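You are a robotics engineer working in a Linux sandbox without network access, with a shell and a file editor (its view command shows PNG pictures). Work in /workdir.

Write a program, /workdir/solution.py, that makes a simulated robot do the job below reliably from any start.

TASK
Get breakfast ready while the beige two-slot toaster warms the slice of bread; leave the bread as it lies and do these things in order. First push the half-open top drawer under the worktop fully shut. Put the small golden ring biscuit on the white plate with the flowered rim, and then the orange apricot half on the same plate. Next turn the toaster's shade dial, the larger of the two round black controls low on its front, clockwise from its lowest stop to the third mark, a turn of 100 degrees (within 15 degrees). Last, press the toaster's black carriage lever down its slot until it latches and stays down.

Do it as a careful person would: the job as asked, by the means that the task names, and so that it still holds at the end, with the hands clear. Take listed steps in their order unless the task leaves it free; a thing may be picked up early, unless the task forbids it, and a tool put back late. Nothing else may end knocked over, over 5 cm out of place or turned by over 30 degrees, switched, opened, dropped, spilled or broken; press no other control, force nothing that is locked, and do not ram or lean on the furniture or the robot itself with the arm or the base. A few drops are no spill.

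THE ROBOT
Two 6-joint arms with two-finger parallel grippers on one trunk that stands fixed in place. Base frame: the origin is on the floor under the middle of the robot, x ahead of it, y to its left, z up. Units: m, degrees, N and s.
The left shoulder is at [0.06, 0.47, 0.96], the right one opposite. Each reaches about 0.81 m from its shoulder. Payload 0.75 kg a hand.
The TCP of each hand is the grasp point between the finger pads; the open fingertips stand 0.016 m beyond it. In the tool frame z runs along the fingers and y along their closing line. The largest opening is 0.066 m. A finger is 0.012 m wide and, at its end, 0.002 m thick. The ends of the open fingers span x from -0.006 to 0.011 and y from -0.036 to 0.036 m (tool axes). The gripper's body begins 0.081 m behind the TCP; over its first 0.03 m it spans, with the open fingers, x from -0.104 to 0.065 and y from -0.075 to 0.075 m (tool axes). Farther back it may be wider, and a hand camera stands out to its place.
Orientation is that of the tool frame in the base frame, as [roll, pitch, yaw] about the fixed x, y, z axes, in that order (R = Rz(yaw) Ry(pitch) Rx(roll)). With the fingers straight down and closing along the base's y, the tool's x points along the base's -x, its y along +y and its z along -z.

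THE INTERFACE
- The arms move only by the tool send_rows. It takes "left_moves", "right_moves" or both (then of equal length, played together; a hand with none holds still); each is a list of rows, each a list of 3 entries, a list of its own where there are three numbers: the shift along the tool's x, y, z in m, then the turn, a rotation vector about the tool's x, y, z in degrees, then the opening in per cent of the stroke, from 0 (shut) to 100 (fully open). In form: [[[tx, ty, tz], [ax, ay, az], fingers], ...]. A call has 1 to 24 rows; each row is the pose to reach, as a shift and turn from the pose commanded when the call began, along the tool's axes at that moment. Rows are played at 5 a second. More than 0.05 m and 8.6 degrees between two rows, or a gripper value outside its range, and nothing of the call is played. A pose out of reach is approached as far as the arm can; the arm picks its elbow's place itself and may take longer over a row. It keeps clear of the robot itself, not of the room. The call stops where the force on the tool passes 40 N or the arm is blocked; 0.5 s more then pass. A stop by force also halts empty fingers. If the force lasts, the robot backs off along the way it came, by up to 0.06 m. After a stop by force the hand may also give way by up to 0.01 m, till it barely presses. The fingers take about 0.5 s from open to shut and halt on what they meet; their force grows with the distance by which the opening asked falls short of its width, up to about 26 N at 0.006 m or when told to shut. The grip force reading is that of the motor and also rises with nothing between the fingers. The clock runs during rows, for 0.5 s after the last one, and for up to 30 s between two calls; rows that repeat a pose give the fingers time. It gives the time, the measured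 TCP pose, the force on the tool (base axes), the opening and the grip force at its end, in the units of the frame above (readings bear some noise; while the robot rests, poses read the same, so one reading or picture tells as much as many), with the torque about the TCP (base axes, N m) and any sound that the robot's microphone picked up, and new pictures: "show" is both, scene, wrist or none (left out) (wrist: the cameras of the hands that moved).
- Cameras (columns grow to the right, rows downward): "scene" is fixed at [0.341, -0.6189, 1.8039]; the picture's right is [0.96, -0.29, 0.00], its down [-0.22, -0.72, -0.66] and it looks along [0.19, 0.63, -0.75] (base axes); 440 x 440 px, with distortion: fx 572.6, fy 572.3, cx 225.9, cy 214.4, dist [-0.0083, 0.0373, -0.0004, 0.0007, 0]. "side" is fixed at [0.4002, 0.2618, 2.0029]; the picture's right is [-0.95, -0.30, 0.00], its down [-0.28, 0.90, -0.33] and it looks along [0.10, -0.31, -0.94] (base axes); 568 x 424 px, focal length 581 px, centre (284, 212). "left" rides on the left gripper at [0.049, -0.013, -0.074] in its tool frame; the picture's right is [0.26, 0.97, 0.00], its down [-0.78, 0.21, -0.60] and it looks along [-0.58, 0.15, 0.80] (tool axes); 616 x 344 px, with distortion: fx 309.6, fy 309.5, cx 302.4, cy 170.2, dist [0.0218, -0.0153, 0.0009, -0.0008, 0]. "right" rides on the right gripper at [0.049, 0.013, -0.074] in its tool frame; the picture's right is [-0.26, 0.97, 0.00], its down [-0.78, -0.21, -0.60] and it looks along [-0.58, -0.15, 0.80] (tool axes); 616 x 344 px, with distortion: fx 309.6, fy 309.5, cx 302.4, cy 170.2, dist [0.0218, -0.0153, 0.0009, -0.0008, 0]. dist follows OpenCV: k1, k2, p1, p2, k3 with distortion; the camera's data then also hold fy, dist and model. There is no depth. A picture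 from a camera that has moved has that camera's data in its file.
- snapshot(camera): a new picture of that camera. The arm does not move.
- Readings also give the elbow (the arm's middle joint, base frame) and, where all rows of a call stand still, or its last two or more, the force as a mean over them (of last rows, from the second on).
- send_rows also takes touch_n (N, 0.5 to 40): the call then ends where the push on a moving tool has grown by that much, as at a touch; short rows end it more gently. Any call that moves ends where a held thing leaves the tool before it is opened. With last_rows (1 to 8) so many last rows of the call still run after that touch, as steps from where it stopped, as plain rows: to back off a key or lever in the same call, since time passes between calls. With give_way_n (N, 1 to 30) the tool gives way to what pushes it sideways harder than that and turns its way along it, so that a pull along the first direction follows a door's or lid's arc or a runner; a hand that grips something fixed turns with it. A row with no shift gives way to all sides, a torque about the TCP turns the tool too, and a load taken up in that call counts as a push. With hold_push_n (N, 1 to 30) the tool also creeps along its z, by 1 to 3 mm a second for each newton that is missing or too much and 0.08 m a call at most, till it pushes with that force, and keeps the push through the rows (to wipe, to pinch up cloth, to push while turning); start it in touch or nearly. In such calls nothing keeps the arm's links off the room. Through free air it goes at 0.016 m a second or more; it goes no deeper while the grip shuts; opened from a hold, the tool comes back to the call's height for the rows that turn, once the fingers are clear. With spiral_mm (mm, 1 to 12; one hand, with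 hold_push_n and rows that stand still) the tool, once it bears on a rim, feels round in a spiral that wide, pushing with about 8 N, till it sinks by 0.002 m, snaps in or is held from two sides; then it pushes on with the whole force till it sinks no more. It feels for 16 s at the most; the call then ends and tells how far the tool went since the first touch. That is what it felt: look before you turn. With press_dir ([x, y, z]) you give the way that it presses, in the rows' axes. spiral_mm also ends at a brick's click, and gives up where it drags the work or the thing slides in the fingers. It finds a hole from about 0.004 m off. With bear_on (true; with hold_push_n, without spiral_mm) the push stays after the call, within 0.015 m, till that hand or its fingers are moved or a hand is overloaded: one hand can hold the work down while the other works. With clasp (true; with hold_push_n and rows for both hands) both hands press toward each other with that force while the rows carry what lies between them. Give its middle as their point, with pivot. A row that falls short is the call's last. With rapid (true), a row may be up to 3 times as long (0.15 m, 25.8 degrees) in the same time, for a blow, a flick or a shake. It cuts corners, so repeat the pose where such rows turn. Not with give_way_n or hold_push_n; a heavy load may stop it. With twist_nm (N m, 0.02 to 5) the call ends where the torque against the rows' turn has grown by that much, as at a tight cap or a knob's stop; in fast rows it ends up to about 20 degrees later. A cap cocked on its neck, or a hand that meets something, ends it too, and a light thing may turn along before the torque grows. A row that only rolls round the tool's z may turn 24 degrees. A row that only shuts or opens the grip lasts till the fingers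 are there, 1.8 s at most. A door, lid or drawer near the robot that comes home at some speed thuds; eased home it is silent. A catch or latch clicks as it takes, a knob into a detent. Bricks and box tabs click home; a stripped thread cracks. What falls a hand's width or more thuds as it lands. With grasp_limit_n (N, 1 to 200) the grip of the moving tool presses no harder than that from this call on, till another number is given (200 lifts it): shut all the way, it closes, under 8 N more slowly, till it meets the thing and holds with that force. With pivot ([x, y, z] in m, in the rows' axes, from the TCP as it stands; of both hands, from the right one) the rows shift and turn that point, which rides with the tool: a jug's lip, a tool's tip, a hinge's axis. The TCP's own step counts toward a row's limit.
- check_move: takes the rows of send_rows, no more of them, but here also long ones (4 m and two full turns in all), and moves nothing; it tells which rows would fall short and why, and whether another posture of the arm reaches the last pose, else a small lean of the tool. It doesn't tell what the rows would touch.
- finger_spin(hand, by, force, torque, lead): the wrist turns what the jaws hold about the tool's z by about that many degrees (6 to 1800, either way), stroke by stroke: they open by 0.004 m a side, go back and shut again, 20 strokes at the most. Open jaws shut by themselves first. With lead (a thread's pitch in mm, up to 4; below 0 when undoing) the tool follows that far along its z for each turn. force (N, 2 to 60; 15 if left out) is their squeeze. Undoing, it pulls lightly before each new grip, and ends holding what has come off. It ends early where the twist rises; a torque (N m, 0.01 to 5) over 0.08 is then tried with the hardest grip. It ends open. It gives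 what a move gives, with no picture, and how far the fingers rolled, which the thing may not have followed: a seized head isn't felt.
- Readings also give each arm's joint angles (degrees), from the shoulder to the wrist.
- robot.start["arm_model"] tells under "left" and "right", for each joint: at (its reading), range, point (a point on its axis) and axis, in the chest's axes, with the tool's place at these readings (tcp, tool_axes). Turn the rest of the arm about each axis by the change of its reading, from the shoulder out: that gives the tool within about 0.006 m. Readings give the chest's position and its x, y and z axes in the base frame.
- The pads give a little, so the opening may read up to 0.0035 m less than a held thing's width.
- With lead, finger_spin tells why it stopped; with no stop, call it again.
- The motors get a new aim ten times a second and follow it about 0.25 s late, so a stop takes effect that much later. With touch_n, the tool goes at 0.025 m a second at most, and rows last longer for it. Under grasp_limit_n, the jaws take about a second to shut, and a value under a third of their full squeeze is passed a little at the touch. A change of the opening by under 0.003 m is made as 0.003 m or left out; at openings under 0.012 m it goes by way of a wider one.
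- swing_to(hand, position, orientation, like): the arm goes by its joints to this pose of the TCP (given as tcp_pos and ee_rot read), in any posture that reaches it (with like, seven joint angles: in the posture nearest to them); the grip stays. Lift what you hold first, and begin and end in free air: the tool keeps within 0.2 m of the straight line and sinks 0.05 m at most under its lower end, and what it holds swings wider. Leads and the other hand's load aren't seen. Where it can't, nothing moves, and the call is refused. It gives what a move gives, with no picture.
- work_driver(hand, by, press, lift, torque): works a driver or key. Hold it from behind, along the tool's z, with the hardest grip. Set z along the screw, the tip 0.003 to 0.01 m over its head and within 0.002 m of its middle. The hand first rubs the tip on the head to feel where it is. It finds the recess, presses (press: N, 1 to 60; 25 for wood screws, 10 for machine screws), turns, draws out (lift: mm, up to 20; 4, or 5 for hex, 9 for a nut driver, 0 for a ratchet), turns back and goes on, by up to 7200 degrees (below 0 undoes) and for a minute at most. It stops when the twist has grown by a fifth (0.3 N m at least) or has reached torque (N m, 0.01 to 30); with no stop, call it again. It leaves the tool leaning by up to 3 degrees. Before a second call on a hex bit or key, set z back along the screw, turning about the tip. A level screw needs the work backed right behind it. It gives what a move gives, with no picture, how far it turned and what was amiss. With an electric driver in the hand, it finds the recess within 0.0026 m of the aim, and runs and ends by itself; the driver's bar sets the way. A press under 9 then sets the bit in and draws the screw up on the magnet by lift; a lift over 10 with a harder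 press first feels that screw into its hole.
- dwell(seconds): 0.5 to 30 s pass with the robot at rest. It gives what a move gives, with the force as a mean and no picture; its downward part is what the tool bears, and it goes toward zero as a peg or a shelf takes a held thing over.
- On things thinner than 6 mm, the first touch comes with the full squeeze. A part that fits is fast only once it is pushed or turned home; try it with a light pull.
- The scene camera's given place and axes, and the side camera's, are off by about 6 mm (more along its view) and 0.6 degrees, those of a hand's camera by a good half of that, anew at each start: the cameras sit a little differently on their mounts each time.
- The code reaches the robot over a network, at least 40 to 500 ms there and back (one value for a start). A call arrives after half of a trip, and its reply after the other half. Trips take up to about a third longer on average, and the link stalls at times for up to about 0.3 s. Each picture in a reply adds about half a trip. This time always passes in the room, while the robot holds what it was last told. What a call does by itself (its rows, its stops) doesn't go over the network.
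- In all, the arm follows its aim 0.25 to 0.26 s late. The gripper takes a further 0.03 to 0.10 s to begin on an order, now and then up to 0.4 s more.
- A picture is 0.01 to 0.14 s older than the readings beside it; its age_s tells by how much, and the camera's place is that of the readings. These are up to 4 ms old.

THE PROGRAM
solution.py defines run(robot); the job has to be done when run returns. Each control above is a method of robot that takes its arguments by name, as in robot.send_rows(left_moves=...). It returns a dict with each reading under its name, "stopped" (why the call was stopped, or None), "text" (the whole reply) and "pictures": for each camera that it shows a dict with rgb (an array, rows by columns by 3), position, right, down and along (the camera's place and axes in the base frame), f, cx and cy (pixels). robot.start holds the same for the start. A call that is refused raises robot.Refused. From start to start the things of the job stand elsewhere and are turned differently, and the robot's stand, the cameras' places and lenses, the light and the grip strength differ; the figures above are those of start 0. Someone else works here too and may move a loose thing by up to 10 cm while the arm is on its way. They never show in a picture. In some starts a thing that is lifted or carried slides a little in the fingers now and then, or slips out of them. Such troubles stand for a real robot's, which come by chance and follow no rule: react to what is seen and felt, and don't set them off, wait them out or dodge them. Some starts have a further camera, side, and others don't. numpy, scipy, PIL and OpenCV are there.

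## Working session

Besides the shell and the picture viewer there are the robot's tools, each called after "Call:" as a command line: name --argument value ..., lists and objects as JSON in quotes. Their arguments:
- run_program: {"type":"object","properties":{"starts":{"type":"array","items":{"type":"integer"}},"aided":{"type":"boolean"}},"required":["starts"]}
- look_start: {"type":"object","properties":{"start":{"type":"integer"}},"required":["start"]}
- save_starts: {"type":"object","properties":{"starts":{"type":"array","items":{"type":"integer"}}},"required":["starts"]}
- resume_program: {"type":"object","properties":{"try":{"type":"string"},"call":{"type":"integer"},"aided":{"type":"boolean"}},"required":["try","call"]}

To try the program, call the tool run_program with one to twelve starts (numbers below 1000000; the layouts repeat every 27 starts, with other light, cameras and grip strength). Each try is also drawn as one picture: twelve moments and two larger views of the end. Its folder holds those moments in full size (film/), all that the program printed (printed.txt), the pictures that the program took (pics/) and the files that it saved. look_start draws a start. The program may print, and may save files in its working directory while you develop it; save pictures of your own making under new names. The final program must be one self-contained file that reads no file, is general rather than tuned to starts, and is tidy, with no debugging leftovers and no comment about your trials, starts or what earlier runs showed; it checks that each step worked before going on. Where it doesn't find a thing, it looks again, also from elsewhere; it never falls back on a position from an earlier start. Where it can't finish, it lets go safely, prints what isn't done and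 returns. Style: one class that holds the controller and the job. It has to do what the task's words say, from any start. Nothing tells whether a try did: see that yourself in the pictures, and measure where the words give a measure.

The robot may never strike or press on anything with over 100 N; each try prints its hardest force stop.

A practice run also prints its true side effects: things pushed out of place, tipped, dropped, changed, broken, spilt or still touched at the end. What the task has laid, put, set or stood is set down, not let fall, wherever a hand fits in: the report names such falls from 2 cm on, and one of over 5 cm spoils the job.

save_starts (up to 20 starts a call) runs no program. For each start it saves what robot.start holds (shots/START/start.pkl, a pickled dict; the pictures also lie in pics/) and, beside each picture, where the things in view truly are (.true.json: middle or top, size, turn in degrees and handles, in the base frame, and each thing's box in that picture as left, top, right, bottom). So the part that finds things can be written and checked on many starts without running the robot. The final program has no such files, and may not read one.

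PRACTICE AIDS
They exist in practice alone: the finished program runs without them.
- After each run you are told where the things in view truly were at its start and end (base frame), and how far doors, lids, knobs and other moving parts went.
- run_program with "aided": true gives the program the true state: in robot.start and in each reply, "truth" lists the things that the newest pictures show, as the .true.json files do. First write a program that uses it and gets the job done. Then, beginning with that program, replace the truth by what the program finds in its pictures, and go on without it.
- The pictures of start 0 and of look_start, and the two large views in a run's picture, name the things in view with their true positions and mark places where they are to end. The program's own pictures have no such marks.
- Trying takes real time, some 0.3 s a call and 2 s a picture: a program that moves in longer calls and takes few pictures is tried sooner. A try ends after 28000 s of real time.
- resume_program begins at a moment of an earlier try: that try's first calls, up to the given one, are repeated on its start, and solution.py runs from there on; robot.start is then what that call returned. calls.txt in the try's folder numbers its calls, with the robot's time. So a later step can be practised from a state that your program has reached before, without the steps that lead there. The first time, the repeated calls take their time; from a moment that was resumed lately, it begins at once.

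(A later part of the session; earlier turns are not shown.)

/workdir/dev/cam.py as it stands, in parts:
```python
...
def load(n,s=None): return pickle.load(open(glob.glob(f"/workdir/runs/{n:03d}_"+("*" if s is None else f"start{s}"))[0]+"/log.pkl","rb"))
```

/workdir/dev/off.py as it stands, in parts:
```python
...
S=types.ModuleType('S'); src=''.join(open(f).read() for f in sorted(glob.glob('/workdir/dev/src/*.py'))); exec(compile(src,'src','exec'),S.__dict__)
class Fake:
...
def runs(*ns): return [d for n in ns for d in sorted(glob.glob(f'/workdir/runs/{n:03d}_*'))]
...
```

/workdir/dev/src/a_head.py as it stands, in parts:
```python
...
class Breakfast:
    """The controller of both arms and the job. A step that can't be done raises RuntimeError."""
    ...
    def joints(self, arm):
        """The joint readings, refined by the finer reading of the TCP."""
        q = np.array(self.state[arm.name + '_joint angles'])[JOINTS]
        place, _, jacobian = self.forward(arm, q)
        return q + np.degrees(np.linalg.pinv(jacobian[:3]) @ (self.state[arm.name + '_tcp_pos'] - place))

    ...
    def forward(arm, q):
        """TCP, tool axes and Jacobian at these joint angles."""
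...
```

```bash
cd /workdir/dev; cat > t36.py <<'E'
from off import *
L=pickle.load(open(runs(18)[1]+'/log.pkl','rb')); j=S.Breakfast(Fake(L)); a=j.left
rows=[]
for i,(name,kw,rep,info) in enumerate(L):
    if 'left_moves' in kw or kw.get('hand')=='left':
        j.state=rep; q=j.joints(a); J=j.forward(a,q)[2]; w=np.r_[rep['left_force'],rep['left_torque']]
        rows.append((i,info[0][0][:6]+'<'+info[0][1][:6],bool(rep['stopped']),q,q-info[1]['left'][1],J.T@w,w))
for i,t,st,q,lag,tq,w in rows:
    if 99<i<124 or 147<i<156 or 300<i<314 or 343<i: print('%3d %-14s %s q %s lag %s tq %s F %s'%(i,t,'S' if st else ' ',q[[1,2,4]].round(1),lag[[0,1,2,4]].round(2),tq[[0,1,2,4]].round(1),w[:3].round()))
print(L[118][2]['text'][:900])
E
python3 t36.py
```

```text
100 glide<look_a     q [39.1 44.4 67.6] lag [0.15 0.53 0.52 0.58] tq [-0.4  2.2  5.1  4.4] F [-18.   8.  -5.]
103 glide<look_a     q [38.3 46.7 66.3] lag [ 0.18  0.57  1.28 -0.51] tq [0.1 0.9 2.4 1.9] F [-10.   2.  -2.]
108 glide<pick       q [36.8 60.4 47.2] lag [-0.12  3.1  -0.31  0.73] tq [-0.8 -0.7 -6.7 -4.9] F [31. -8.  2.]
111 glide<pick       q [50.6 39.1 54.5] lag [-0.12  0.56  0.49  0.3 ] tq [-1.2  4.3  8.   6.3] F [-35.  12.  -6.]
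112 glide<pick       q [50.3 42.4 50.7] lag [-0.11  0.31 -0.05  0.05] tq [ -0.3 -10.4  -9.8  -4.9] F [23. -7. 15.]
113 finger<pick      q [50.3 42.5 50.8] lag [0.1  2.09 0.56 0.42] tq [0.1 4.6 5.1 3. ] F [-14.   4.  -6.]
114 finger<pick      q [50.3 42.2 50.5] lag [0.08 2.1  0.34 0.09] tq [ 1.2 -0.4 -3.  -2.6] F [17. -7.  0.]
115 width<finger     q [50.2 42.3 50.4] lag [0.08 2.08 0.38 0.05] tq [ 0.3 -0.8 -3.2 -2.7] F [18. -6.  1.]
116 glide<carry      q [50.7 35.  57.4] lag [0.06 0.6  0.42 0.37] tq [-1.2  0.9  3.5  3.5] F [-20.   8.  -2.]
117 width<carry      q [50.7 34.9 57.5] lag [0.06 0.64 0.35 0.43] tq [0.5 0.8 2.9 2.9] F [-16.   4.  -1.]
118 glide<carry    S q [49.6 37.2 56.5] lag [-11.89   1.26  -0.19  -0.49] tq [-0.3  4.1  7.9  6.5] F [-36.  12.  -7.]
119 finger<let_go    q [49.7 36.8 56.3] lag [-0.04  2.29 -0.01  0.24] tq [ 0.5 -4.2 -5.1 -3.4] F [18. -7.  7.]
120 finger<let_go    q [49.7 36.8 56.3] lag [-0.06  2.27  0.06  0.21] tq [-0.1 -3.3 -4.5 -3.3] F [17. -6.  5.]
121 glide<shift      q [50.4 29.  64.3] lag [-0.07  1.03  1.59 -0.49] tq [-0.4  4.4  7.2  6.6] F [-35.  12.  -9.]
122 glide<shift    S q [45.5 39.  60.5] lag [ -0.1   22.78 -26.14   8.01] tq [-0.3  5.1  8.3  6.3] F [-32.  11. -10.]
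123 finger<park      q [46.2 37.4 61.3] lag [ 0.04  3.01 -1.04  1.17] tq [-0.1  3.7  6.3  5.2] F [-26.   8.  -7.]
148 glide<carry      q [50.9 34.3 57.9] lag [0.02 0.58 0.68 0.06] tq [-0.6  4.7  8.   6.6] F [-36.  13.  -8.]
149 width<carry      q [50.9 34.2 57.9] lag [0.02 0.58 0.66 0.04] tq [-0.7  3.3  7.   6.2] F [-35.  13.  -6.]
150 glide<carry    S q [50.3 35.4 57.7] lag [-10.47   1.9   -1.28   0.06] tq [-0.5  2.7  4.7  3.9] F [-20.   8.  -4.]
151 finger<let_go    q [50.3 35.1 57.8] lag [0.03 2.2  0.27 0.46] tq [-0.4  5.   7.   5.2] F [-27.  10.  -8.]
152 finger<let_go    q [50.4 35.2 57.3] lag [ 0.03  2.26  0.41 -0.04] tq [ 0.3 -2.5 -3.9 -2.9] F [16. -6.  4.]
153 glide<shift      q [51.2 26.5 65.7] lag [-0.02  0.77  1.65 -0.62] tq [0.4 4.3 6.9 6.5] F [-34.  12.  -9.]
154 glide<shift    S q [46.8 35.7 62.2] lag [ -0.12  24.02 -28.24   8.92] tq [-0.9  4.9  8.3  6.8] F [-34.  14. -10.]
155 finger<park      q [46.9 35.5 61.7] lag [ 0.06  2.32  0.56 -0.25] tq [ 0.8 -3.5 -4.9 -3.6] F [18. -8.  7.]
301 glide<pick       q [61.5 30.6 30.3] lag [0.23 0.78 0.01 0.78] tq [-3.1  0.6  3.9  3.8] F [-23.  30.  -0.]
302 glide<pick       q [61.5 33.5 27. ] lag [ 0.17  0.39 -0.23 -0.2 ] tq [ 1.  -4.6 -3.5 -1.8] F [ 3. -5.  5.]
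303 finger<pick      q [61.4 33.6 27. ] lag [0.09 2.21 0.51 0.19] tq [ 2.7  1.  -1.3 -1.7] F [ 11. -17.  -2.]
304 finger<pick      q [61.3 33.9 26.5] lag [ 0.04  2.11  0.86 -0.25] tq [ 1.9 -0.8 -1.7 -1.4] F [  6. -10.   0.]
305 width<finger     q [61.3 33.9 26.5] lag [ 0.    2.08  0.87 -0.24] tq [ 1.5 -0.3 -1.7 -1.7] F [  8. -12.  -0.]
306 glide<carry      q [61.2 28.1 32.6] lag [0.02 3.47 0.12 0.63] tq [0.1 6.1 4.2 1.6] F [-4.  5. -8.]
307 width<carry      q [61.2 28.  32.8] lag [0.04 3.39 0.09 0.74] tq [-0.4  5.5  3.8  1.4] F [-3.  4. -8.]
308 glide<carry    S q [59.6 31.1 32.2] lag [ 14.13   1.1    6.11 -13.08] tq [-1.9  1.7  4.1  3.8] F [-18.  22.  -1.]
309 finger<let_go    q [59.7 29.6 32.5] lag [ 0.17  2.39 -1.1   0.59] tq [ 0.4 -1.4 -2.1 -1.4] F [  9. -10.   3.]
310 finger<let_go    q [59.7 29.6 32.5] lag [ 0.17  2.39 -1.13  0.66] tq [-1.8  1.5  2.8  2.3] F [-13.  17.  -3.]
311 glide<shift    S q [56.8 27.9 36.4] lag [ 0.12  3.87 -0.52 -0.15] tq [-2.2  2.4  4.4  3.8] F [-20.  24.  -6.]
312 glide<shift    S q [52.2 37.4 33.3] lag [ -1.68  23.8  -29.72   9.08] tq [-2.2  1.6  5.4  4.4] F [-23.  29.  -5.]
313 finger<park      q [52.2 37.3 32.8] lag [-0.    2.39  0.26 -0.04] tq [ 0.4 -0.4  0.   0.2] F [-2.  1.  0.]
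344 glide<put        q [59.2 31.4 38.2] lag [-0.3  -0.07  1.16 -0.07] tq [-0.3 -4.9 -4.6 -2.5] F [14. -8.  7.]
345 finger<let_go  S q [58.7 32.7 36.9] lag [ 0.01  1.42  1.85 -1.15] tq [-0.2 -4.1 -5.7 -4. ] F [ 25. -16.   5.]
346 finger<let_go    q [58.6 31.5 38.1] lag [0.03 1.38 0.69 0.07] tq [0.6 3.6 4.8 3.3] F [-21.  12.  -5.]
347 glide<shift      q [56.4 29.2 43.9] lag [0.06 3.67 0.19 0.6 ] tq [0.  6.5 4.1 1.4] F [-2.  2. -9.]
348 glide<shift    S q [52.9 34.  41.9] lag [  0.04  24.68 -34.25  11.85] tq [0.1 3.2 6.6 5.3] F [-32.  20.  -6.]
349 finger<park      q [52.9 33.7 42. ] lag [-0.02  2.1   0.22  0.28] tq [-0.1  2.9  5.8  4.8] F [-28.  18.  -5.]
350 finger<park      q [52.9 33.7 41.9] lag [-0.03  2.1   0.18  0.24] tq [0.6 3.1 5.5 4.5] F [-25.  15.  -5.]
351 swing<statio   S q [49.4 38.1 46.1] lag [-1.88 -1.47  4.62  4.37] tq [0.6 4.5 7.6 5.9] F [-29.  16.  -7.]
352 glide<shift      q [27.9 70.8 34.8] lag [ 0.12  3.83  0.17 -1.2 ] tq [ 0.6  0.5 -5.6 -3.6] F [ 23. -15.   2.]
353 swing<statio     q [-21.4  95.  101.4] lag [-30.08 -45.49  24.38  65.44] tq [ 0.5 -0.1 -4.7 -3.4] F [14. -2.  9.]
time: 131.4
left_tcp_pos: [0.7117, 0.2554, 0.9651]
left_ee_rot: [178.8, 36.8, 162.5]
left_force: [-35.8, 12.3, -6.9]
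left_torque: [-0.17, -0.4, -0.02]
left_gripper_width: 0.0445
left_finger_force: 3.2
left_joint angles: [18.8, 49.7, 0.0, 37.2, -2.4, 56.5, 2.3]
left_elbow: [0.3129, 0.3841, 1.1089]
right_tcp_pos: [0.3042, -0.4678, 1.1469]
right_ee_rot: [178.4, 3.9, 175.1]
right_force: [-3.4, 0.6, -2.9]
right_torque: [-0.05, -0.2, -0.04]
right_gripper_width: 0.0658
right_finger_force: 0.0
right_joint angles: [-0.6, -22.0, 0.0, 95.4, 1.4, 102.7, 4.5]
right_elbow: [0.0031, -0.4691, 1.2608]
left joints allow a turn about the tool's z of: [170.0, -170.0]
chest position: [0.0003, 0.0, 0.9599]
chest axes: [[1.0, 0.0, 0.0], [0.0, 1.0, 0.0], [0.0, 0.0, 1.0]]
stops so far: 1, the hardest at 40 N
stopped in row 3 (left hand): the force on the tool passed its limit at 40 N (the readings are from after
```

```bash
cd /workdir/dev; cat > t37.py <<'E'
from off import *
done=set()
for d in runs(8,9,10,11,12,13,18)[::-1]:
    st=d.split('start')[1]
    if not os.path.exists(d+'/log.pkl'): continue
    L=pickle.load(open(d+'/log.pkl','rb')); out=[]
    if st in done: continue
    done.add(st)
    for h in('left','right'):
        F=[(np.linalg.norm(rep[h+'_force']),rep[h+'_joint angles'][3]) for name,kw,rep,info in L if name=='swing_to' and kw['hand']==h][:9]
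        out.append(h[0]+' '+' '.join('%2.0f'%f for f,q in F))
    print(d[-12:],' | '.join(out),np.round([q for f,q in F]) if len(done) in(1,8) else '')
E
python3 t37.py
```

```text
s/018_start4 l 15 13 14 14 27 22 18  9 13 | r 14 12 13 12 25 22 16  8 12 [104. 118. 113. 105.  54.  70.  98.  85.  96.]
s/018_start3 l 13 14 14 14 25 24 19  8 15 | r 14 14 15 15 28 23 18 10 15 
s/018_start2 l 13 16 17 17 29 25 20 11 16 | r 13 14 13 12 24 22 18  8 14 
s/018_start1 l 11 13 13 12 23 20 17  8 11 | r 12 12 12 12 24 21 17  8 12 
s/013_start0 l 14 14 14 14 25 23 18  8 13 | r 14 13 14 14 26 22 16 10 14 
s/010_start8 l 15 14 14 14 28 23 18 10 13 | r 12 14 13 13 25 23 17  9 14 
/010_start20 l 14 14 14 12 27 23 17  8 13 | r 13 15 15 14 26 25 19  8 15 
/010_start17 l 11 14 14 13 25 23 17  8 14 | r  9 13 13 12 24 23 17  9 13 [104. 117. 113. 104.  54.  70.  98.  85.  96.]
/010_start14 l 11 12 11 12 24 22 16  8 12 | r 13 13 12 13 24 22 17  9 12 
/010_start11 l 15 14 14 14 27 24 18 10 15 | r 16 15 15 13 28 24 18 10 13 
/010_start10 l 13 13 14 13 25 22 17  9 13 | r 10 13 12 12 23 21 16  7 12 
/009_start13 l 12 14 13 13 25 22 17  8 13 | r 14 14 16 15 28 24 18 10 14 
```

```bash
cd /workdir; wc dev/src/*.py dev/hook.py; cat dev/src/a_head.py
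```

```text
  490  2833 24231 dev/src/a_head.py
  205  1380 11980 dev/src/b_find.py
  366  2039 18048 dev/src/c_job.py
   53   250  3766 dev/hook.py
 1114  6502 58025 total
"""Breakfast: shut the drawer, plate the biscuit and the apricot, set the dial, press the lever.

The joint readings and the hand cameras' mounts are a little off, so each arm first calibrates
itself from pictures of the room. Things are then found roughly with the fixed cameras and
exactly with the camera of the hand that is to touch them. Lengths are in m, angles in degrees.
"""
from itertools import permutations, product
from types import SimpleNamespace as Record

import cv2
import numpy as np
from scipy.optimize import least_squares
from scipy.spatial.transform import Rotation

# The arms.
JOINTS = [0, 1, 3, 4, 5, 6]  # the readings that belong to real joints
REACH = 0.601  # from the shoulder to the wrist's centre
WRIST = 0.2  # from the wrist's centre to the TCP
STRIDE = 0.007  # of a push
# How far each joint rests from its aim after it has moved up, and after it has moved down.
LAGS = np.array([[-0.12, 0.3, -0.1, -0.2, -0.15, -0.2], [0.15, 2.75, 0.95, 0.2, 0.45, 0.2]])
# Spread of the unknowns: six joint offsets, the camera's shift (mm) and the camera's turn.
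SPREAD = np.array([1.3, 0.4, 0.4, 3, 1.5, 3.5, 3.5, 3.5, 3.5, 0.25, 0.25, 0.25])

# The hand, in tool axes.
STROKE = 0.066
TIP = np.array([0.0079, 0.0, 0.016])  # the fingertips' corner on the camera's side
FINGER = np.vstack([np.linspace((end, 0, 0.016), (root, flare, -0.05), 8)[1:]  # from its pad's plane
                    for end, root in ((0.0079, 0.027), (-0.005, -0.025)) for flare in (0, 0.029)])
BODY = np.array([(0.066, 0.023, -0.072), (0.02, 0.075, -0.081), (-0.104, 0.021, -0.096)])
GENTLE, FIRM = 4, 15  # N, the grips for food and for the dial

# Free poses of the left hand, mirrored for the right: x, y, z, heading, tilt, roll.
PARK = (0.30, 0.47, 1.15, 0, 5, 0)
SURVEY = [(0.33, 0.56, 1.10, -25, 15, 0), (0.36, 0.44, 1.05, -10, 20, 35),
          (0.34, 0.32, 1.00, -10, 5, -25), (0.36, 0.20, 0.97, 0, 15, 0),
          (0.40, 0.12, 1.08, 10, 10, 0), (0.46, 0.20, 1.12, -15, 25, -35),
          (0.48, 0.32, 1.06, -25, 30, 20), (0.42, 0.42, 1.16, -15, 20, 0)]

# The kitchen.
TOP, THICKNESS = 0.91, 0.04  # of the worktop
UP = np.array([0.0, 0.0, 1.0])
AHEAD = np.array([1.0, 0.0, 0.0])
PLATE_RADIUS, PLATE_WELL, PLATE_RIM, PLATE_FLOOR = 0.10, 0.063, 0.021, 0.005
BISCUIT, APRICOT = 'ring biscuit', 'apricot half'
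MIDDLE = {BISCUIT: 0.005, APRICOT: 0.0085}  # how high their middles lie
LEAST_WIDTH = 0.024  # a grip that shuts farther holds neither
RELEASE = 0.056  # an opening that frees either
SHADE = 100  # the dial's turn from its lowest stop
DIAL_WIDTH, DIAL_LENGTH, BUTTON_LENGTH = 0.022, 0.012, 0.006
MARK_LEAD, PADDLE_LEAD = 0.0085, 0.012  # how much farther out than the dial's middle they are


def turn(vector):
    """Rotation matrix of a rotation vector."""
    return cv2.Rodrigues(np.radians(np.asarray(vector, float)))[0]


def turn_vector(matrix):
    return Rotation.from_matrix(matrix).as_rotvec(degrees=True)


def hand_axes(heading, tilt, roll=0):
    """Tool axes with the fingers tilted from straight down toward a heading, camera below."""
    return turn([0, 0, heading]) @ turn([0, 180 - tilt, 0]) @ turn([0, 0, roll])


def unit(v):
    return v / np.linalg.norm(v, axis=-1, keepdims=True)


def bearing(v):
    return np.degrees(np.arctan2(v[1], v[0]))


def toward(heading):
    return turn([0, 0, heading]) @ AHEAD


def apart(a, b):
    """Level distance between two places."""
    return np.linalg.norm((a - b)[..., :2], axis=-1)


def crossing(places, rays):
    """The point nearest to all these rays, and by how much each misses it."""
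    across = np.eye(3) - np.einsum('ni,nj->nij', rays, rays)
    point = np.linalg.lstsq(across.sum(0), np.einsum('nij,nj->i', across, places), rcond=None)[0]
    return point, np.linalg.norm(np.einsum('nij,nj->ni', across, point - places), axis=1)


class Breakfast:
    """The controller of both arms and the job. A step that can't be done raises RuntimeError."""

    def __init__(self, robot):
        self.robot = robot
        self.state = robot.start
        self.arms = self.left, self.right = self.new_arm('left', 1), self.new_arm('right', -1)
        self.fixed_cameras = [n for n in robot.start['pictures'] if n not in ('left', 'right')]
        self.edge = self.plate = self.toaster = self.toaster_arm = None
        self.taken = []  # where other food lies, from the plate's middle

    # ---- Arm model

    def new_arm(self, name, side):
        model = self.state['arm_model'][name]
        chest = np.array(self.state['chest position'])
        points = np.array(model['point'])[JOINTS] + chest
        arm = Record(name=name, side=side, points=points, shoulder=points[1],
                     at=np.array(model['at'])[JOINTS], axes=unit(np.array(model['axis'])[JOINTS]),
                     tcp=np.array(model['tcp']) + chest,
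                     tool=Rotation.from_matrix(np.transpose(model['tool_axes'])).as_matrix(),
                     errors=np.zeros(12), base=np.zeros(3), lags=LAGS, opening=STROKE, free=True,
                     parked=True, load=None)
        arm.aim = self.joints(arm)
        place, axes, _ = self.forward(arm, arm.aim)
        view = self.new_view(self.state['pictures'][name])
        arm.mount = axes.T @ (view.place - place), axes.T @ view.axes
        return arm

    def joints(self, arm):
        """The joint readings, refined by the finer reading of the TCP."""
        q = np.array(self.state[arm.name + '_joint angles'])[JOINTS]
        place, _, jacobian = self.forward(arm, q)
        return q + np.degrees(np.linalg.pinv(jacobian[:3]) @ (self.state[arm.name + '_tcp_pos'] - place))

    @staticmethod
    def forward(arm, q):
        """TCP, tool axes and Jacobian at these joint angles."""
        spin, shift, axes, points = np.eye(3), np.zeros(3), [], []
        for axis, point, angle in zip(arm.axes, arm.points, q - arm.at):
            axes.append(spin @ axis)
            points.append(spin @ point + shift)
            spin = spin @ turn(axis * angle)
            shift = points[-1] - spin @ point
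        place = spin @ arm.tcp + shift
        return place, spin @ arm.tool, np.hstack([np.cross(axes, place - points), axes]).T

    def inverse(self, arm, place, axes, q):
        """The joint angles near q that give this pose."""
        for _ in range(100):
            now, now_axes, jacobian = self.forward(arm, q)
            miss = np.r_[place - now, np.radians(turn_vector(axes @ now_axes.T))]
            if np.abs(miss).max() < 2e-5:
                return q
            step = np.linalg.solve(jacobian.T @ jacobian + 1e-6 * np.eye(6), jacobian.T @ miss)
            q = q + np.degrees(step * min(1, 0.25 / np.abs(step).max()))
        raise RuntimeError(f'the {arm.name} arm cannot reach {np.round(place, 2)}')

    @staticmethod
    def excess(arm, place, axes):
        """The way by which this pose lies beyond the arm's reach."""
        stretch = place - WRIST * axes[:, 2] - arm.shoulder - arm.base
        return unit(stretch) * max(0, np.linalg.norm(stretch) - REACH)

    def solve(self, arm, place, axes, q):
        """The joint readings near q at which the tool truly has this pose, drawn into reach."""
        place = place - self.excess(arm, place, axes) - arm.base
        return self.inverse(arm, place, axes, q + arm.errors[:6]) - arm.errors[:6]

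    def pose(self, arm):
        """Where the tool truly is."""
        place, axes, _ = self.forward(arm, self.joints(arm) + arm.errors[:6])
        return place + arm.base, axes

    # ---- Motion

    def swing(self, arm, place, axes):
        """A long move through free air, by the joints, with the wrist unflipped."""
        waist = arm.axes[0, 2] * bearing(place - arm.shoulder)
        q = (self.solve(arm, place, axes, np.array([waist, 10, 80, 0, 40, 0])) + 180) % 360 - 180
        if abs(q[3]) > 90:
            q[3:] = q[3] - 180 * np.sign(q[3]), -q[4], q[5] - 180 * np.sign(q[5])
        q = self.solve(arm, place, axes, q)
        place, axes, _ = self.forward(arm, q)
        self.state = self.robot.swing_to(
            hand=arm.name, position=place.tolist(), like=np.insert(q, 2, 0).tolist(),
            orientation=Rotation.from_matrix(axes).as_euler('xyz', degrees=True).tolist())
        if self.state['stopped']:
            self.resume(arm)
            raise RuntimeError(f'the {arm.name} arm met something on its way')
        arm.aim, arm.parked = q, False

    def station(self, arm, pose):
        x, y, z, heading, tilt, roll = pose
        self.swing(arm, np.array([x, arm.side * y, z]),
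                   hand_axes(arm.side * heading, tilt, arm.side * roll))

    def resume(self, arm):
        """Takes up the aim at which the robot holds an arm after a stop."""
        arm.aim = self.joints(arm) - arm.lags.mean(axis=0)

    def play(self, arm, aims, **options):
        """Sends joint aims as rows. False if the robot stopped on the way."""
        steps = []
        for last, aim in zip([arm.aim] + aims, aims):
            (a, a_axes, _), (b, b_axes, _) = self.forward(arm, last), self.forward(arm, aim)
            count = max(np.linalg.norm(b - a) / 0.04, np.linalg.norm(turn_vector(a_axes.T @ b_axes)) / 7)
            steps += list(np.linspace(last, aim, int(count) + 2)[1:])
        for first in range(0, len(steps), 24):
            origin, frame, _ = self.forward(arm, arm.aim)
            rows = []
            for arm.aim in steps[first:first + 24]:
                place, axes, _ = self.forward(arm, arm.aim)
                rows.append([((place - origin) @ frame).tolist(), turn_vector(frame.T @ axes).tolist(),
                             min(100, 100 * arm.opening / STROKE)])
            self.state = self.robot.send_rows(**{arm.name + '_moves': rows}, **options)
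            if self.state['stopped']:
                self.resume(arm)
                return False
        return True

    def follow(self, arm, poses, touching=False):
        """Leads the tool through these poses, aiming beyond each joint's lag.

        A move that ends in free air corrects the lags by what it misses its end.
        """
        q = rest = self.joints(arm)
        lag, way, aims = np.clip(q - arm.aim, arm.lags[0] - 0.3, arm.lags[1] + 0.3), np.zeros(6), []
        for place, axes in poses:
            q = self.solve(arm, place, axes, q)
            moving = np.abs(q - rest) > 0.1
            way, rest = np.where(moving, np.sign(q - rest), way), np.where(moving, q, rest)
            lag = np.where(moving, np.where(way > 0, *arm.lags), lag)
            aims.append(q - lag)
        if not self.play(arm, aims + aims[-1:]):
            return False
        if not touching:
            miss = np.clip(self.joints(arm) - q, -0.6, 0.6)
            arm.lags = np.clip(arm.lags + 0.2 * np.abs(way) * miss, LAGS - 0.7, LAGS + 0.7)
        return True

    def glide(self, arm, place, axes=None, step=0.02, touching=False):
        """A straight move."""
        start, start_axes = self.pose(arm)
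        spin = np.zeros(3) if axes is None else turn_vector(axes @ start_axes.T)
        count = max(np.linalg.norm(place - start) / step, np.linalg.norm(spin) / 6)
        return self.follow(arm, [(start + share * (place - start), turn(share * spin) @ start_axes)
                                 for share in np.linspace(0, 1, int(count) + 2)[1:]], touching)

    def shift(self, arm, way, step=0.02):
        return self.glide(arm, self.pose(arm)[0] + way, step=step)

    def press(self, arm, way, patience):
        """Pushes along a way in short strides, keeping to its line. True at a click.

        It gives up when so many strides near the way's end have brought it no farther.
        """
        start, axes = self.pose(arm)
        length, way, gone = np.linalg.norm(way), unit(way), [0] * (patience + 1)
        for _ in range(int(3 * length / STRIDE)):
            q = self.joints(arm)
            ahead = self.solve(arm, start + (gone[-1] + STRIDE) * way, axes, q)
            moved = self.play(arm, [arm.aim + ahead - q])
            if 'click' in self.state.get('heard', ''):
                return True
            gone.append((self.pose(arm)[0] - start) @ way)
            stalled = gone[-1] > 0.7 * length and gone[-1] - gone[-1 - patience] < 0.0015
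            if stalled or not moved or gone[-1] > length:
                break
        return False

    def fingers(self, arm, opening, force=FIRM):
        """Opens or shuts the grip with the arm bearing on nothing, and gives the opening."""
        eased = self.joints(arm) - [0.3, 0.7] @ arm.lags
        self.play(arm, [eased])
        arm.opening = min(opening, STROKE)
        self.play(arm, [eased], grasp_limit_n=force)
        return self.width(arm)

    def width(self, arm):
        """The opening, once the fingers are at rest."""
        name = arm.name + '_gripper_width'
        for _ in range(12):
            before = self.state[name]
            if abs(before - arm.opening) < 0.002:
                break
            self.play(arm, [arm.aim])
            if abs(self.state[name] - before) < 0.0006:
                break
        return self.state[name]

    def park(self, arm):
        """Draws the hand back from whatever it is at, and out of the cameras' way."""
        if not arm.parked:
            place, axes = self.pose(arm)
            back = -0.08 * toward(bearing(axes[:, 2]))
            self.shift(arm, back + 0.04 * UP if place[2] > TOP else 2 * back)
            if arm.opening < STROKE:
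                self.fingers(arm, STROKE)
            self.station(arm, PARK)
            arm.parked = True

    # ---- Pictures

    @staticmethod
    def new_view(picture):
        """A picture with its camera, and its colours relative to the white things in it."""
        rgb = cv2.GaussianBlur(picture['rgb'].astype(np.float32), (0, 0), 0.7) + 4
        rgb /= np.median(rgb[rgb[..., 2] >= np.percentile(rgb[..., 2], 92)], axis=0)
        axes = np.c_[picture['right'], picture['down'], picture['along']]
        return Record(
            raw=picture['rgb'], red=rgb[..., 0], green=rgb[..., 1] / rgb[..., 0],
            yellow=1 - rgb[..., 2] / rgb[..., 0], free=np.ones(rgb.shape[:2], bool),
            place=np.array(picture['position']), axes=Rotation.from_matrix(axes).as_matrix(),
            lens=np.array([[picture['f'], 0, picture['cx'] - 0.5],
                           [0, picture.get('fy', picture['f']), picture['cy'] - 0.5], [0, 0, 1.0]]),
            warp=np.array(picture.get('dist', np.zeros(5)), float))

    def camera_pose(self, arm, view, errors):
        """Where the hand's camera truly was for a view, given the arm's errors."""
        place, axes, _ = self.forward(arm, view.joints + errors[:6])
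        return (place + arm.base + axes @ (view.mount[0] + errors[6:9] / 1000),
                axes @ view.mount[1] @ turn(errors[9:]))

    def look(self, arm):
        """A new view from the hand's camera, once the arm has settled."""
        self.state = self.robot.dwell(seconds=0.5)
        view = self.snapshot(arm.name)
        view.joints = self.joints(arm)
        place, axes, _ = self.forward(arm, view.joints)
        view.mount = axes.T @ (view.place - place), axes.T @ view.axes
        view.place, view.axes = self.camera_pose(arm, view, arm.errors)
        view.free = view.free & arm.free
        return view

    def look_at(self, arm, target, heading, distance, steepness, tilt, aside=0):
        """A view of a place from this far off and this many degrees above it."""
        axes = hand_axes(heading, tilt)
        camera = target - distance * turn([0, 0, heading]) @ turn([0, steepness, 0]) @ AHEAD
        place = camera + aside * axes[:, 1] - axes @ arm.mount[0]
        if np.linalg.norm(place - self.pose(arm)[0]) < 0.15:
            self.glide(arm, place, axes, step=0.03)
        else:
            self.swing(arm, place, axes)
        return self.look(arm)

    def snapshot(self, camera):
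        return self.new_view(self.robot.snapshot(camera=camera)['pictures'][camera])

    @staticmethod
    def sights(view, pixels):
        """Directions of these pixels in the camera's own axes."""
        flat = cv2.undistortPoints(np.reshape(pixels, (-1, 1, 2)).astype(float), view.lens, view.warp)
        return unit(np.c_[flat[:, 0], np.ones(len(flat))])

    def rays(self, view, pixels):
        return self.sights(view, pixels) @ view.axes.T

    def on_plane(self, view, pixels, point, normal=UP):
        rays = self.rays(view, pixels)
        return view.place + rays * ((point - view.place) @ normal / (rays @ normal))[:, None]

    @staticmethod
    def project(view, points):
        """Pixels of these points; far outside the picture for points beside or behind it."""
        local = (points - view.place) @ view.axes
        flat = local[..., :2] / np.maximum(local[..., 2:], 1e-6)
        radius2 = np.minimum((flat ** 2).sum(-1, keepdims=True), 1.6)
        flat *= 1 + radius2 * (view.warp[0] + radius2 * view.warp[1])
        return np.clip(flat * np.diag(view.lens)[:2] + view.lens[:2, 2], -1e4, 1e4)

    def sample(self, view, image, points):
        """The image's values at these points; NaN where they are not in sight."""
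        pixels = self.project(view, points).astype(np.float32)
        image = np.where(view.free, image, np.nan).astype(np.float32)
        values = cv2.remap(image, pixels.reshape(len(pixels), -1, 2), None, cv2.INTER_LINEAR,
                           borderValue=np.nan)
        return values.reshape(points.shape[:-1])

    # ---- Calibration

    def survey(self, arm, poses, variant=0):
        """Views from these free poses, shifted a little for each variant."""
        views = []
        for pose in poses:
            self.station(arm, np.add(pose, variant * np.array([-0.02, 0.02, 0.02, 5, 4, 8])))
            views.append(self.look(arm))
        self.station(arm, PARK)
        arm.parked = True
        return views

    def calibrate(self, arm):
        """Surveys the room and fits the arm's errors so that all its views agree."""
        arm.views = [self.look(arm)]
        for variant in range(3):
            arm.views += self.survey(arm, SURVEY, variant)
            if self.fit_errors(arm, arm.views):
                return
        raise RuntimeError(f'the {arm.name} arm could not be calibrated')

    def align(self):
        """Turns and shifts each arm's frame so that both have the worktop's edge in one place."""
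        edges = [self.edge_in(self.placed(arm, arm.views), arm.shoulder[1]) for arm in self.arms]
        self.edge = np.mean([x for x, _, _ in edges])
        for arm, (x, skew, rise) in zip(self.arms, edges):
            arm.errors[0] += skew * arm.axes[0, 2]
            arm.base = np.array([self.edge - x, 0, -rise])
            self.placed(arm, arm.views)

    def placed(self, arm, views):
        """The views, with their cameras put where the arm's errors say."""
        for view in views:
            view.place, view.axes = self.camera_pose(arm, view, arm.errors)
            view.free = arm.free
        return views

    def fit_errors(self, arm, views):
        """Fits arm.errors to matched features and to the fingertips; True if the fit is sound."""
        brightest = np.max([view.raw.max(axis=2) for view in views], axis=0)
        mounted = Record(**{**vars(views[0]), 'place': arm.mount[0], 'axes': arm.mount[1]})
        arm.free = self.between_fingers(mounted, brightest)
        first, second, sights_1, sights_2 = self.match(views, arm.free)
        corners = TIP + [[0, -0.0335, 0], [0, 0.0335, 0]]
        corner_sights = self.fingertips(mounted, brightest, corners)
        focal = views[0].lens[0, 0]

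        def gaps(errors):
            """By how many pixels the two rays of each match miss each other."""
            places, axes = map(np.array, zip(*(self.camera_pose(arm, v, errors) for v in views)))
            base = places[second] - places[first]
            ray_1 = np.einsum('nij,nj->ni', axes[first], sights_1)
            ray_2 = np.einsum('nij,nj->ni', axes[second], sights_2)
            normal_1, normal_2 = np.cross(base, ray_1), np.cross(base, ray_2)
            return focal * (normal_1 * ray_2).sum(1) / np.sqrt((normal_1 ** 2 + normal_2 ** 2).sum(1))

        def misfit(errors, scale):
            tips = unit(corners - arm.mount[0] - errors[6:9] / 1000) @ arm.mount[1] @ turn(errors[9:])
            gap = gaps(errors) / scale
            return np.r_[weights * gap / (1 + gap ** 2) ** 0.35,
                         focal * (tips - corner_sights).ravel() / 0.3, errors / SPREAD]

        _, pair, counts = np.unique(first * len(views) + second, return_inverse=True, return_counts=True)
        weights, errors = np.minimum(1, np.sqrt(12 / counts[pair])), np.zeros(12)
        for scale in (16, 6, 2, 0.6):
            errors = least_squares(misfit, errors, x_scale=SPREAD, args=(scale,)).x
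        arm.errors = errors
        fitting = np.abs(gaps(errors)) < 1
        return fitting.sum() >= 150 and fitting.mean() > 0.6

    def match(self, views, free):
        """Features seen in two views: both views' numbers and the feature's direction in each."""
        sift, features = cv2.SIFT_create(contrastThreshold=0.015), []
        for number, view in enumerate(views):
            grey = cv2.GaussianBlur(cv2.cvtColor(view.raw, cv2.COLOR_RGB2GRAY), (0, 0), 0.6)
            keys, looks = sift.detectAndCompute(grey, cv2.erode(free.astype(np.uint8), np.ones((5, 5))))
            if len(keys) >= 12:
                features.append((number, self.sights(view, np.array([k.pt for k in keys]) - 0.25),
                                 np.sqrt(looks / looks.sum(axis=1, keepdims=True))))
        found = []
        for n, (first, sights_1, looks_1) in enumerate(features):
            for second, sights_2, looks_2 in features[n + 1:]:
                pairs = [(sights_1[best.queryIdx], sights_2[best.trainIdx])
                         for best, other in cv2.BFMatcher().knnMatch(looks_1, looks_2, k=2)
                         if best.distance < 0.75 * other.distance]
                if len(pairs) < 12:
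                    continue
                a, b = np.swapaxes(pairs, 0, 1)
                _, agree = cv2.findEssentialMat(a[:, :2] / a[:, 2:], b[:, :2] / b[:, 2:], np.eye(3),
                                                cv2.RANSAC, 0.999, 1 / views[0].lens[0, 0])
                if agree is not None and agree.sum() >= 12:
                    found += [(first, second, *pair) for pair, ok in zip(pairs, agree.ravel()) if ok]
        if not found:
            raise RuntimeError('the hand camera shows nothing to calibrate by')
        return map(np.array, zip(*found))

    def between_fingers(self, mounted, brightest):
        """The pixels that the open fingers, dark in every view, leave free."""
        near = np.zeros(brightest.shape, np.uint8)
        finger = np.vstack([TIP, FINGER, 1.2 * FINGER - 0.2 * TIP]) + [0, STROKE / 2, 0]
        for points in (finger, finger * [1, -1, 1]):
            cv2.fillConvexPoly(near, cv2.convexHull(self.project(mounted, points).astype(np.int32)), 1)
        dark = cv2.GaussianBlur(brightest, (0, 0), 1) < 0.55 * np.percentile(brightest, 85)
        return cv2.dilate(cv2.dilate(near, np.ones((61, 61))) & dark, np.ones((7, 7))) == 0

    def fingertips(self, mounted, brightest, corners):
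        """Directions of the fingertips' corners."""
        pixels = []
        for corner in corners:
            outward = np.array([1, -0.9 * np.sign(corner[1]), 0.3]) / 1000
            guess, beyond = self.project(mounted, np.array([corner, corner + outward]))
            patch = cv2.getRectSubPix(brightest.astype(np.float32), (101, 101), tuple(guess))
            patch = cv2.resize(patch, None, fx=4, fy=4, interpolation=cv2.INTER_CUBIC)
            dark = (patch < np.percentile(patch, [2, 75]).mean()).astype(np.uint8)
            _, labels, stats, _ = cv2.connectedComponentsWithStats(dark)
            finger = np.argwhere(labels == 1 + stats[1:, cv2.CC_STAT_AREA].argmax())[:, ::-1]
            finger = (finger + 0.5) / 4 - 50.5 + guess
            lead = finger @ unit(beyond - guess)
            pixels.append(finger[lead > lead.max() - 1].mean(axis=0))
        return self.sights(mounted, pixels)
```

```bash
cd /workdir; cat dev/src/b_find.py
```

```text
    # ---- Finding things in views

    def foods(self, view, level=TOP):
        """The bite-sized golden things that lie on something white and are wholly in sight."""
        golden = (1 - view.green < 0.68 * view.yellow) & (view.red > 0.2) & view.free
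        golden = np.where(golden, view.yellow, 0)
        peak = cv2.dilate(cv2.blur(golden, (2, 2)), np.ones((15, 15)))
        mask = ((golden > 0.66 * peak) & (peak > 0.48)).astype(np.uint8)
        mask = cv2.morphologyEx(mask, cv2.MORPH_CLOSE, np.ones((3, 3)))
        in_sight = cv2.erode(view.free.astype(np.uint8), np.ones((3, 3)), borderValue=0) > 0
        found = []
        for outline in cv2.findContours(mask, cv2.RETR_EXTERNAL, cv2.CHAIN_APPROX_NONE)[0]:
            hull = cv2.convexHull(outline)
            if cv2.contourArea(hull) < 40 or self.rays(view, hull)[:, 2].max() > -0.1:
                continue
            body = cv2.fillConvexPoly(np.zeros_like(mask), hull, 1)
            pixel = np.argwhere(body).mean(axis=0)[::-1]
            place = self.on_plane(view, pixel, (level + 0.007) * UP)[0]
            sight = unit(place - view.place)
            across = unit(np.cross(sight, UP))
            rim = self.on_plane(view, hull, place, sight)
            width, depth = np.ptp(rim @ across), np.ptp(rim @ np.cross(across, sight))
            flesh = (body & mask) > 0
            yellow = np.median(view.yellow[flesh])
            if not (0.026 < width < 0.056 and 0.3 < depth / width < 1.5 and in_sight[body > 0].all()
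                    and yellow > 0.48 and np.median(view.red[flesh]) > 0.45
                    and flesh.sum() > 0.45 * body.sum()
                    and self.surround(view, body, (view.yellow < 0.42) & (view.red > 0.25)) > 0.6
                    and min(apart(place, arm.shoulder) for arm in self.arms) < REACH + WRIST):
                continue
            inside, colour = cv2.distanceTransform(body, cv2.DIST_L2, 3), view.yellow * view.red
            core = np.percentile(colour[inside > 0.6 * inside.max()], 20) / np.median(colour[flesh])
            kind = BISCUIT if core < 0.62 or yellow < 0.65 else APRICOT
            found.append(Record(kind=kind, place=self.on_plane(view, pixel, (level + MIDDLE[kind]) * UP)[0]))
        return found

    @staticmethod
    def surround(view, body, wanted):
        """The share of wanted pixels round a shape."""
        band = (cv2.dilate(body, np.ones((11, 11))) > cv2.dilate(body, np.ones((7, 7)))) & view.free
        return wanted[band].sum() / max(band.sum(), 1)

    def plate_in(self, view, near, radius):
        """The middle of the plate's rim, which is whiter than the worktop, or None."""
        angles = np.linspace(0, 2 * np.pi, 60, endpoint=False)
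        circle = np.c_[np.cos(angles), np.sin(angles), 0 * angles]
        tint = np.where(view.red > 0.3, view.yellow, np.maximum(view.yellow, 0.15))
        best = np.r_[near[:2], TOP + PLATE_RIM]
        for span, step, margin in ((radius, 0.006, 0.007), (0.008, 0.001, 0.003)):
            shifts = np.arange(-span, span + 1e-6, step)
            middles = best + np.stack(np.meshgrid(shifts, shifts, [0]), axis=-1).reshape(-1, 1, 3)
            inner, outer = (self.sample(view, tint, middles + (PLATE_RADIUS + d) * circle)
                            for d in (-margin, margin))
            steps = np.where(inner < 0.1, np.clip((outer - inner) / 0.06, -1, 1), -0.3)
            seen = np.isfinite(inner + outer)
            scores = np.where(seen, steps, 0).sum(axis=1) / np.maximum(seen.sum(axis=1), 40)
            best = middles[scores.argmax(), 0]
            if span == radius and scores.max() < 0.55:
                return None
        return best

    @staticmethod
    def black_parts(view):
        """What is much darker than the surface round it."""
        surface = cv2.morphologyEx(view.red, cv2.MORPH_CLOSE, np.ones((75, 75)))
        return (view.red < 0.42 * surface).astype(np.uint8)

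    def on_beige(self, view, mask):
        """Hull, middle and area of each convex shape in the mask that has beige round it."""
        beige = (view.yellow > 0.15) & (view.green > 0.78) & (view.green < 1.02) & (view.red > 0.2)
        for outline in cv2.findContours(mask, cv2.RETR_LIST, cv2.CHAIN_APPROX_NONE)[0]:
            hull = cv2.convexHull(outline)
            area = cv2.contourArea(hull)
            if area > 25 and cv2.contourArea(outline) > 0.8 * area:
                body = cv2.fillConvexPoly(np.zeros_like(mask), hull, 1)
                if mask[body > 0].mean() > 0.75 and self.surround(view, body, beige) > 0.65:
                    yield hull, np.argwhere(body).mean(axis=0)[::-1], body.sum()

    def knobs_in(self, view):
        """Round black things on beige, each with its ray and its width as an angle."""
        knobs = []
        for hull, pixel, area in self.on_beige(view, self.black_parts(view)):
            ray = self.rays(view, pixel)[0]
            rim = np.linalg.norm(self.rays(view, hull) - ray, axis=1)
            if rim.min() > 0.62 * rim.max():
                width = 2 * np.sqrt(area / np.pi * (ray @ view.axes[:, 2]) ** 3) / view.lens[0, 0]
                knobs.append(Record(pixel=pixel, ray=ray, width=width))
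        return knobs

    def controls_in(self, view):
        """Rays to the toaster's dial and to the smaller button level beside it, or None."""
        for dial, button in permutations(self.knobs_in(view), 2):
            distance = DIAL_WIDTH / dial.width
            beside = (button.ray - dial.ray) * distance
            if (1.4 < dial.width / button.width < 2.6 and 0.03 < np.linalg.norm(beside) < 0.08
                    and abs(beside[2]) < 0.025 and abs(view.place[2] + distance * dial.ray[2] - TOP - 0.04) < 0.05):
                return dial.ray, button.ray
        return None

    def toaster_in(self, views):
        """The dial's middle and the way into the toaster's front, from two views or more; or None."""
        seen = [(view.place, *rays) for view in views if (rays := self.controls_in(view))]
        while len(seen) > 1:
            places, to_dial, to_button = np.swapaxes(seen, 0, 1)
            (dial, misses), (button, _) = crossing(places, to_dial), crossing(places, to_button)
            if misses.max() > 0.003:
                del seen[misses.argmax()]
            elif (to_dial @ to_dial.T).min() > np.cos(np.radians(12)):
                break
            else:
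                inward = AHEAD
                for _ in range(3):
                    inward = np.cross(button - (DIAL_LENGTH - BUTTON_LENGTH) / 2 * inward - dial, UP)
                    inward = unit(inward) * np.sign(inward[0])
                return Record(dial=dial, inward=inward)
        return None

    def on_front(self, view, image, point, lefts, ups):
        """The image laid onto the plane through a point along the toaster's front, and that grid."""
        left = np.cross(UP, self.toaster.inward)
        grid = point + lefts[None, :, None] * left + ups[:, None, None] * UP
        return self.sample(view, image, grid), grid

    def pointer_in(self, view, knob):
        """Where the dial's white mark points, clockwise from straight up, or None."""
        inward = self.toaster.inward
        middle = self.on_plane(view, knob.pixel, self.toaster.dial, inward)[0] - MARK_LEAD * inward
        steps = np.arange(-0.008, 0.00801, 0.0002)
        face, _ = self.on_front(view, view.red, middle, -steps, steps)
        right, up = np.meshgrid(steps, steps)
        face = np.where(np.hypot(right, up) < 0.008, np.nan_to_num(face), 0)
        black, white = np.median(face), face.max()
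        if white <= 2 * black:
            return None
        _, labels = cv2.connectedComponents((face > (black + white) / 2).astype(np.uint8))
        mark = labels == labels.flat[face.argmax()]
        return np.degrees(np.arctan2(right[mark].mean(), up[mark].mean()))

    def paddle_in(self, view):
        """The middle of the lever's paddle, a black bar with beige all round it, or None."""
        plane = self.toaster.dial - PADDLE_LEAD * self.toaster.inward
        lefts, ups = np.arange(-0.04, 0.09, 0.001), np.arange(0.01, 0.16, 0.001)
        lit, grid = self.on_front(view, view.red * (1 + view.yellow), plane, lefts, ups)
        if np.isfinite(lit).mean() < 0.3:
            return None
        beige = np.nan_to_num(np.interp(lit / np.nanpercentile(lit, 60), [0.2, 0.55], [0, 1]), nan=0.5)
        bar, end = cv2.blur(beige, (31, 9)), cv2.blur(beige, (7, 9))
        sides = [np.roll(bar, shift, axis=0) for shift in (-11, 11)]
        sides += [np.roll(end, shift, axis=1) for shift in (-23, 23)]
        scores = (np.mean(sides, axis=0) + np.min(sides, axis=0)) / 2 - bar
        return grid.reshape(-1, 3)[scores.argmax()] if scores.max() > 0.4 else None

    def edge_in(self, views, y):
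        """The white worktop's lower front edge: its x at this y, its skew and how much too high it is."""
        xs, ys = np.arange(0.35, 0.8, 0.001), np.arange(-0.8, 0.8, 0.02)
        grid = np.stack(np.meshgrid(xs, ys, [TOP - THICKNESS]), axis=-1)[:, :, 0]
        points, slants = [], []
        for view in views:
            light = self.sample(view, view.red * (1 - view.yellow), grid).clip(0, 0.6)
            steps = np.nan_to_num(sum(np.roll(light, -n, 1) - np.roll(light, n, 1) for n in range(1, 9)) / 8)
            found = grid[np.arange(len(ys)), steps.argmax(axis=1)][steps.max(axis=1) > 0.2]
            points += list(found)
            slants += list((found - view.place)[:, 0] / (found - view.place)[:, 2])
        if len(points) < 40:
            raise RuntimeError("the worktop's edge is not in sight")
        points = np.array(points)
        terms = np.c_[np.ones(len(points)), points[:, 1] - y, np.negative(slants)]
        fit = np.array([np.median(points[:, 0]), 0, 0])
        for scale in (0.01, 0.003, 0.001):
            fit = least_squares(lambda f: terms @ f - points[:, 0], fit, loss='cauchy', f_scale=scale).x
        return fit[0], np.degrees(fit[1]), fit[2]

    def handle_in(self, views, nearest, farthest):
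        """The middle of a bright bar just under the worktop that all views agree on, or None."""
        xs, ys = np.arange(nearest, farthest, 0.003), np.arange(-0.7, 0.7, 0.01)
        zs = np.arange(TOP - 0.16, TOP - 0.07, 0.003)
        grid = np.stack(np.meshgrid(xs, ys, zs, indexing='ij'), axis=-1)
        votes = 0
        for view in views:
            bright = cv2.dilate(view.red, np.ones((3, 3)))
            thin = cv2.morphologyEx(bright, cv2.MORPH_TOPHAT, np.ones((21, 21)))
            votes += np.nan_to_num(np.interp(self.sample(view, thin, grid), [0, 0.15, 0.25], [-1.2, 0, 0.4]))
        votes = np.clip(votes, 0, None)
        lengths = votes.sum(axis=1)
        i, k = np.unravel_index(lengths.argmax(), lengths.shape)
        if (votes[i, :, k] > 0.5).sum() < 10:
            return None
        return np.array([xs[i], np.median(ys[votes[i, :, k] > 0.5]), zs[k]])

    def level_near(self, views, place):
        """The worktop's height round a place: where its specks coincide in two views. May be None."""
        shifts = np.arange(-0.1, 0.1, 0.001)
        grid = np.r_[place[:2], TOP] + np.stack(np.meshgrid(shifts, shifts, [0]), axis=-1)[:, :, 0]
        specks = []
        for view in views:
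            detail = view.red / cv2.GaussianBlur(view.red, (0, 0), 4) - 1
            bare = (view.yellow < 0.35) & (view.red > 0.35) & (np.abs(detail) < 0.25)
            specks.append(np.where(cv2.erode(bare.astype(np.uint8), np.ones((13, 13))), np.clip(detail, -0.06, 0.06), np.nan))
        heights, scores = np.arange(-0.015, 0.0151, 0.0005), []
        for height in heights:
            a, b = (self.sample(view, image, grid + height * UP) for view, image in zip(views, specks))
            both = np.isfinite(a + b)
            scores.append(np.corrcoef(a[both], b[both])[0, 1] if both.sum() > 2000 else 0)
        return TOP + heights[np.argmax(scores)] if max(scores) > 0.15 else None
```

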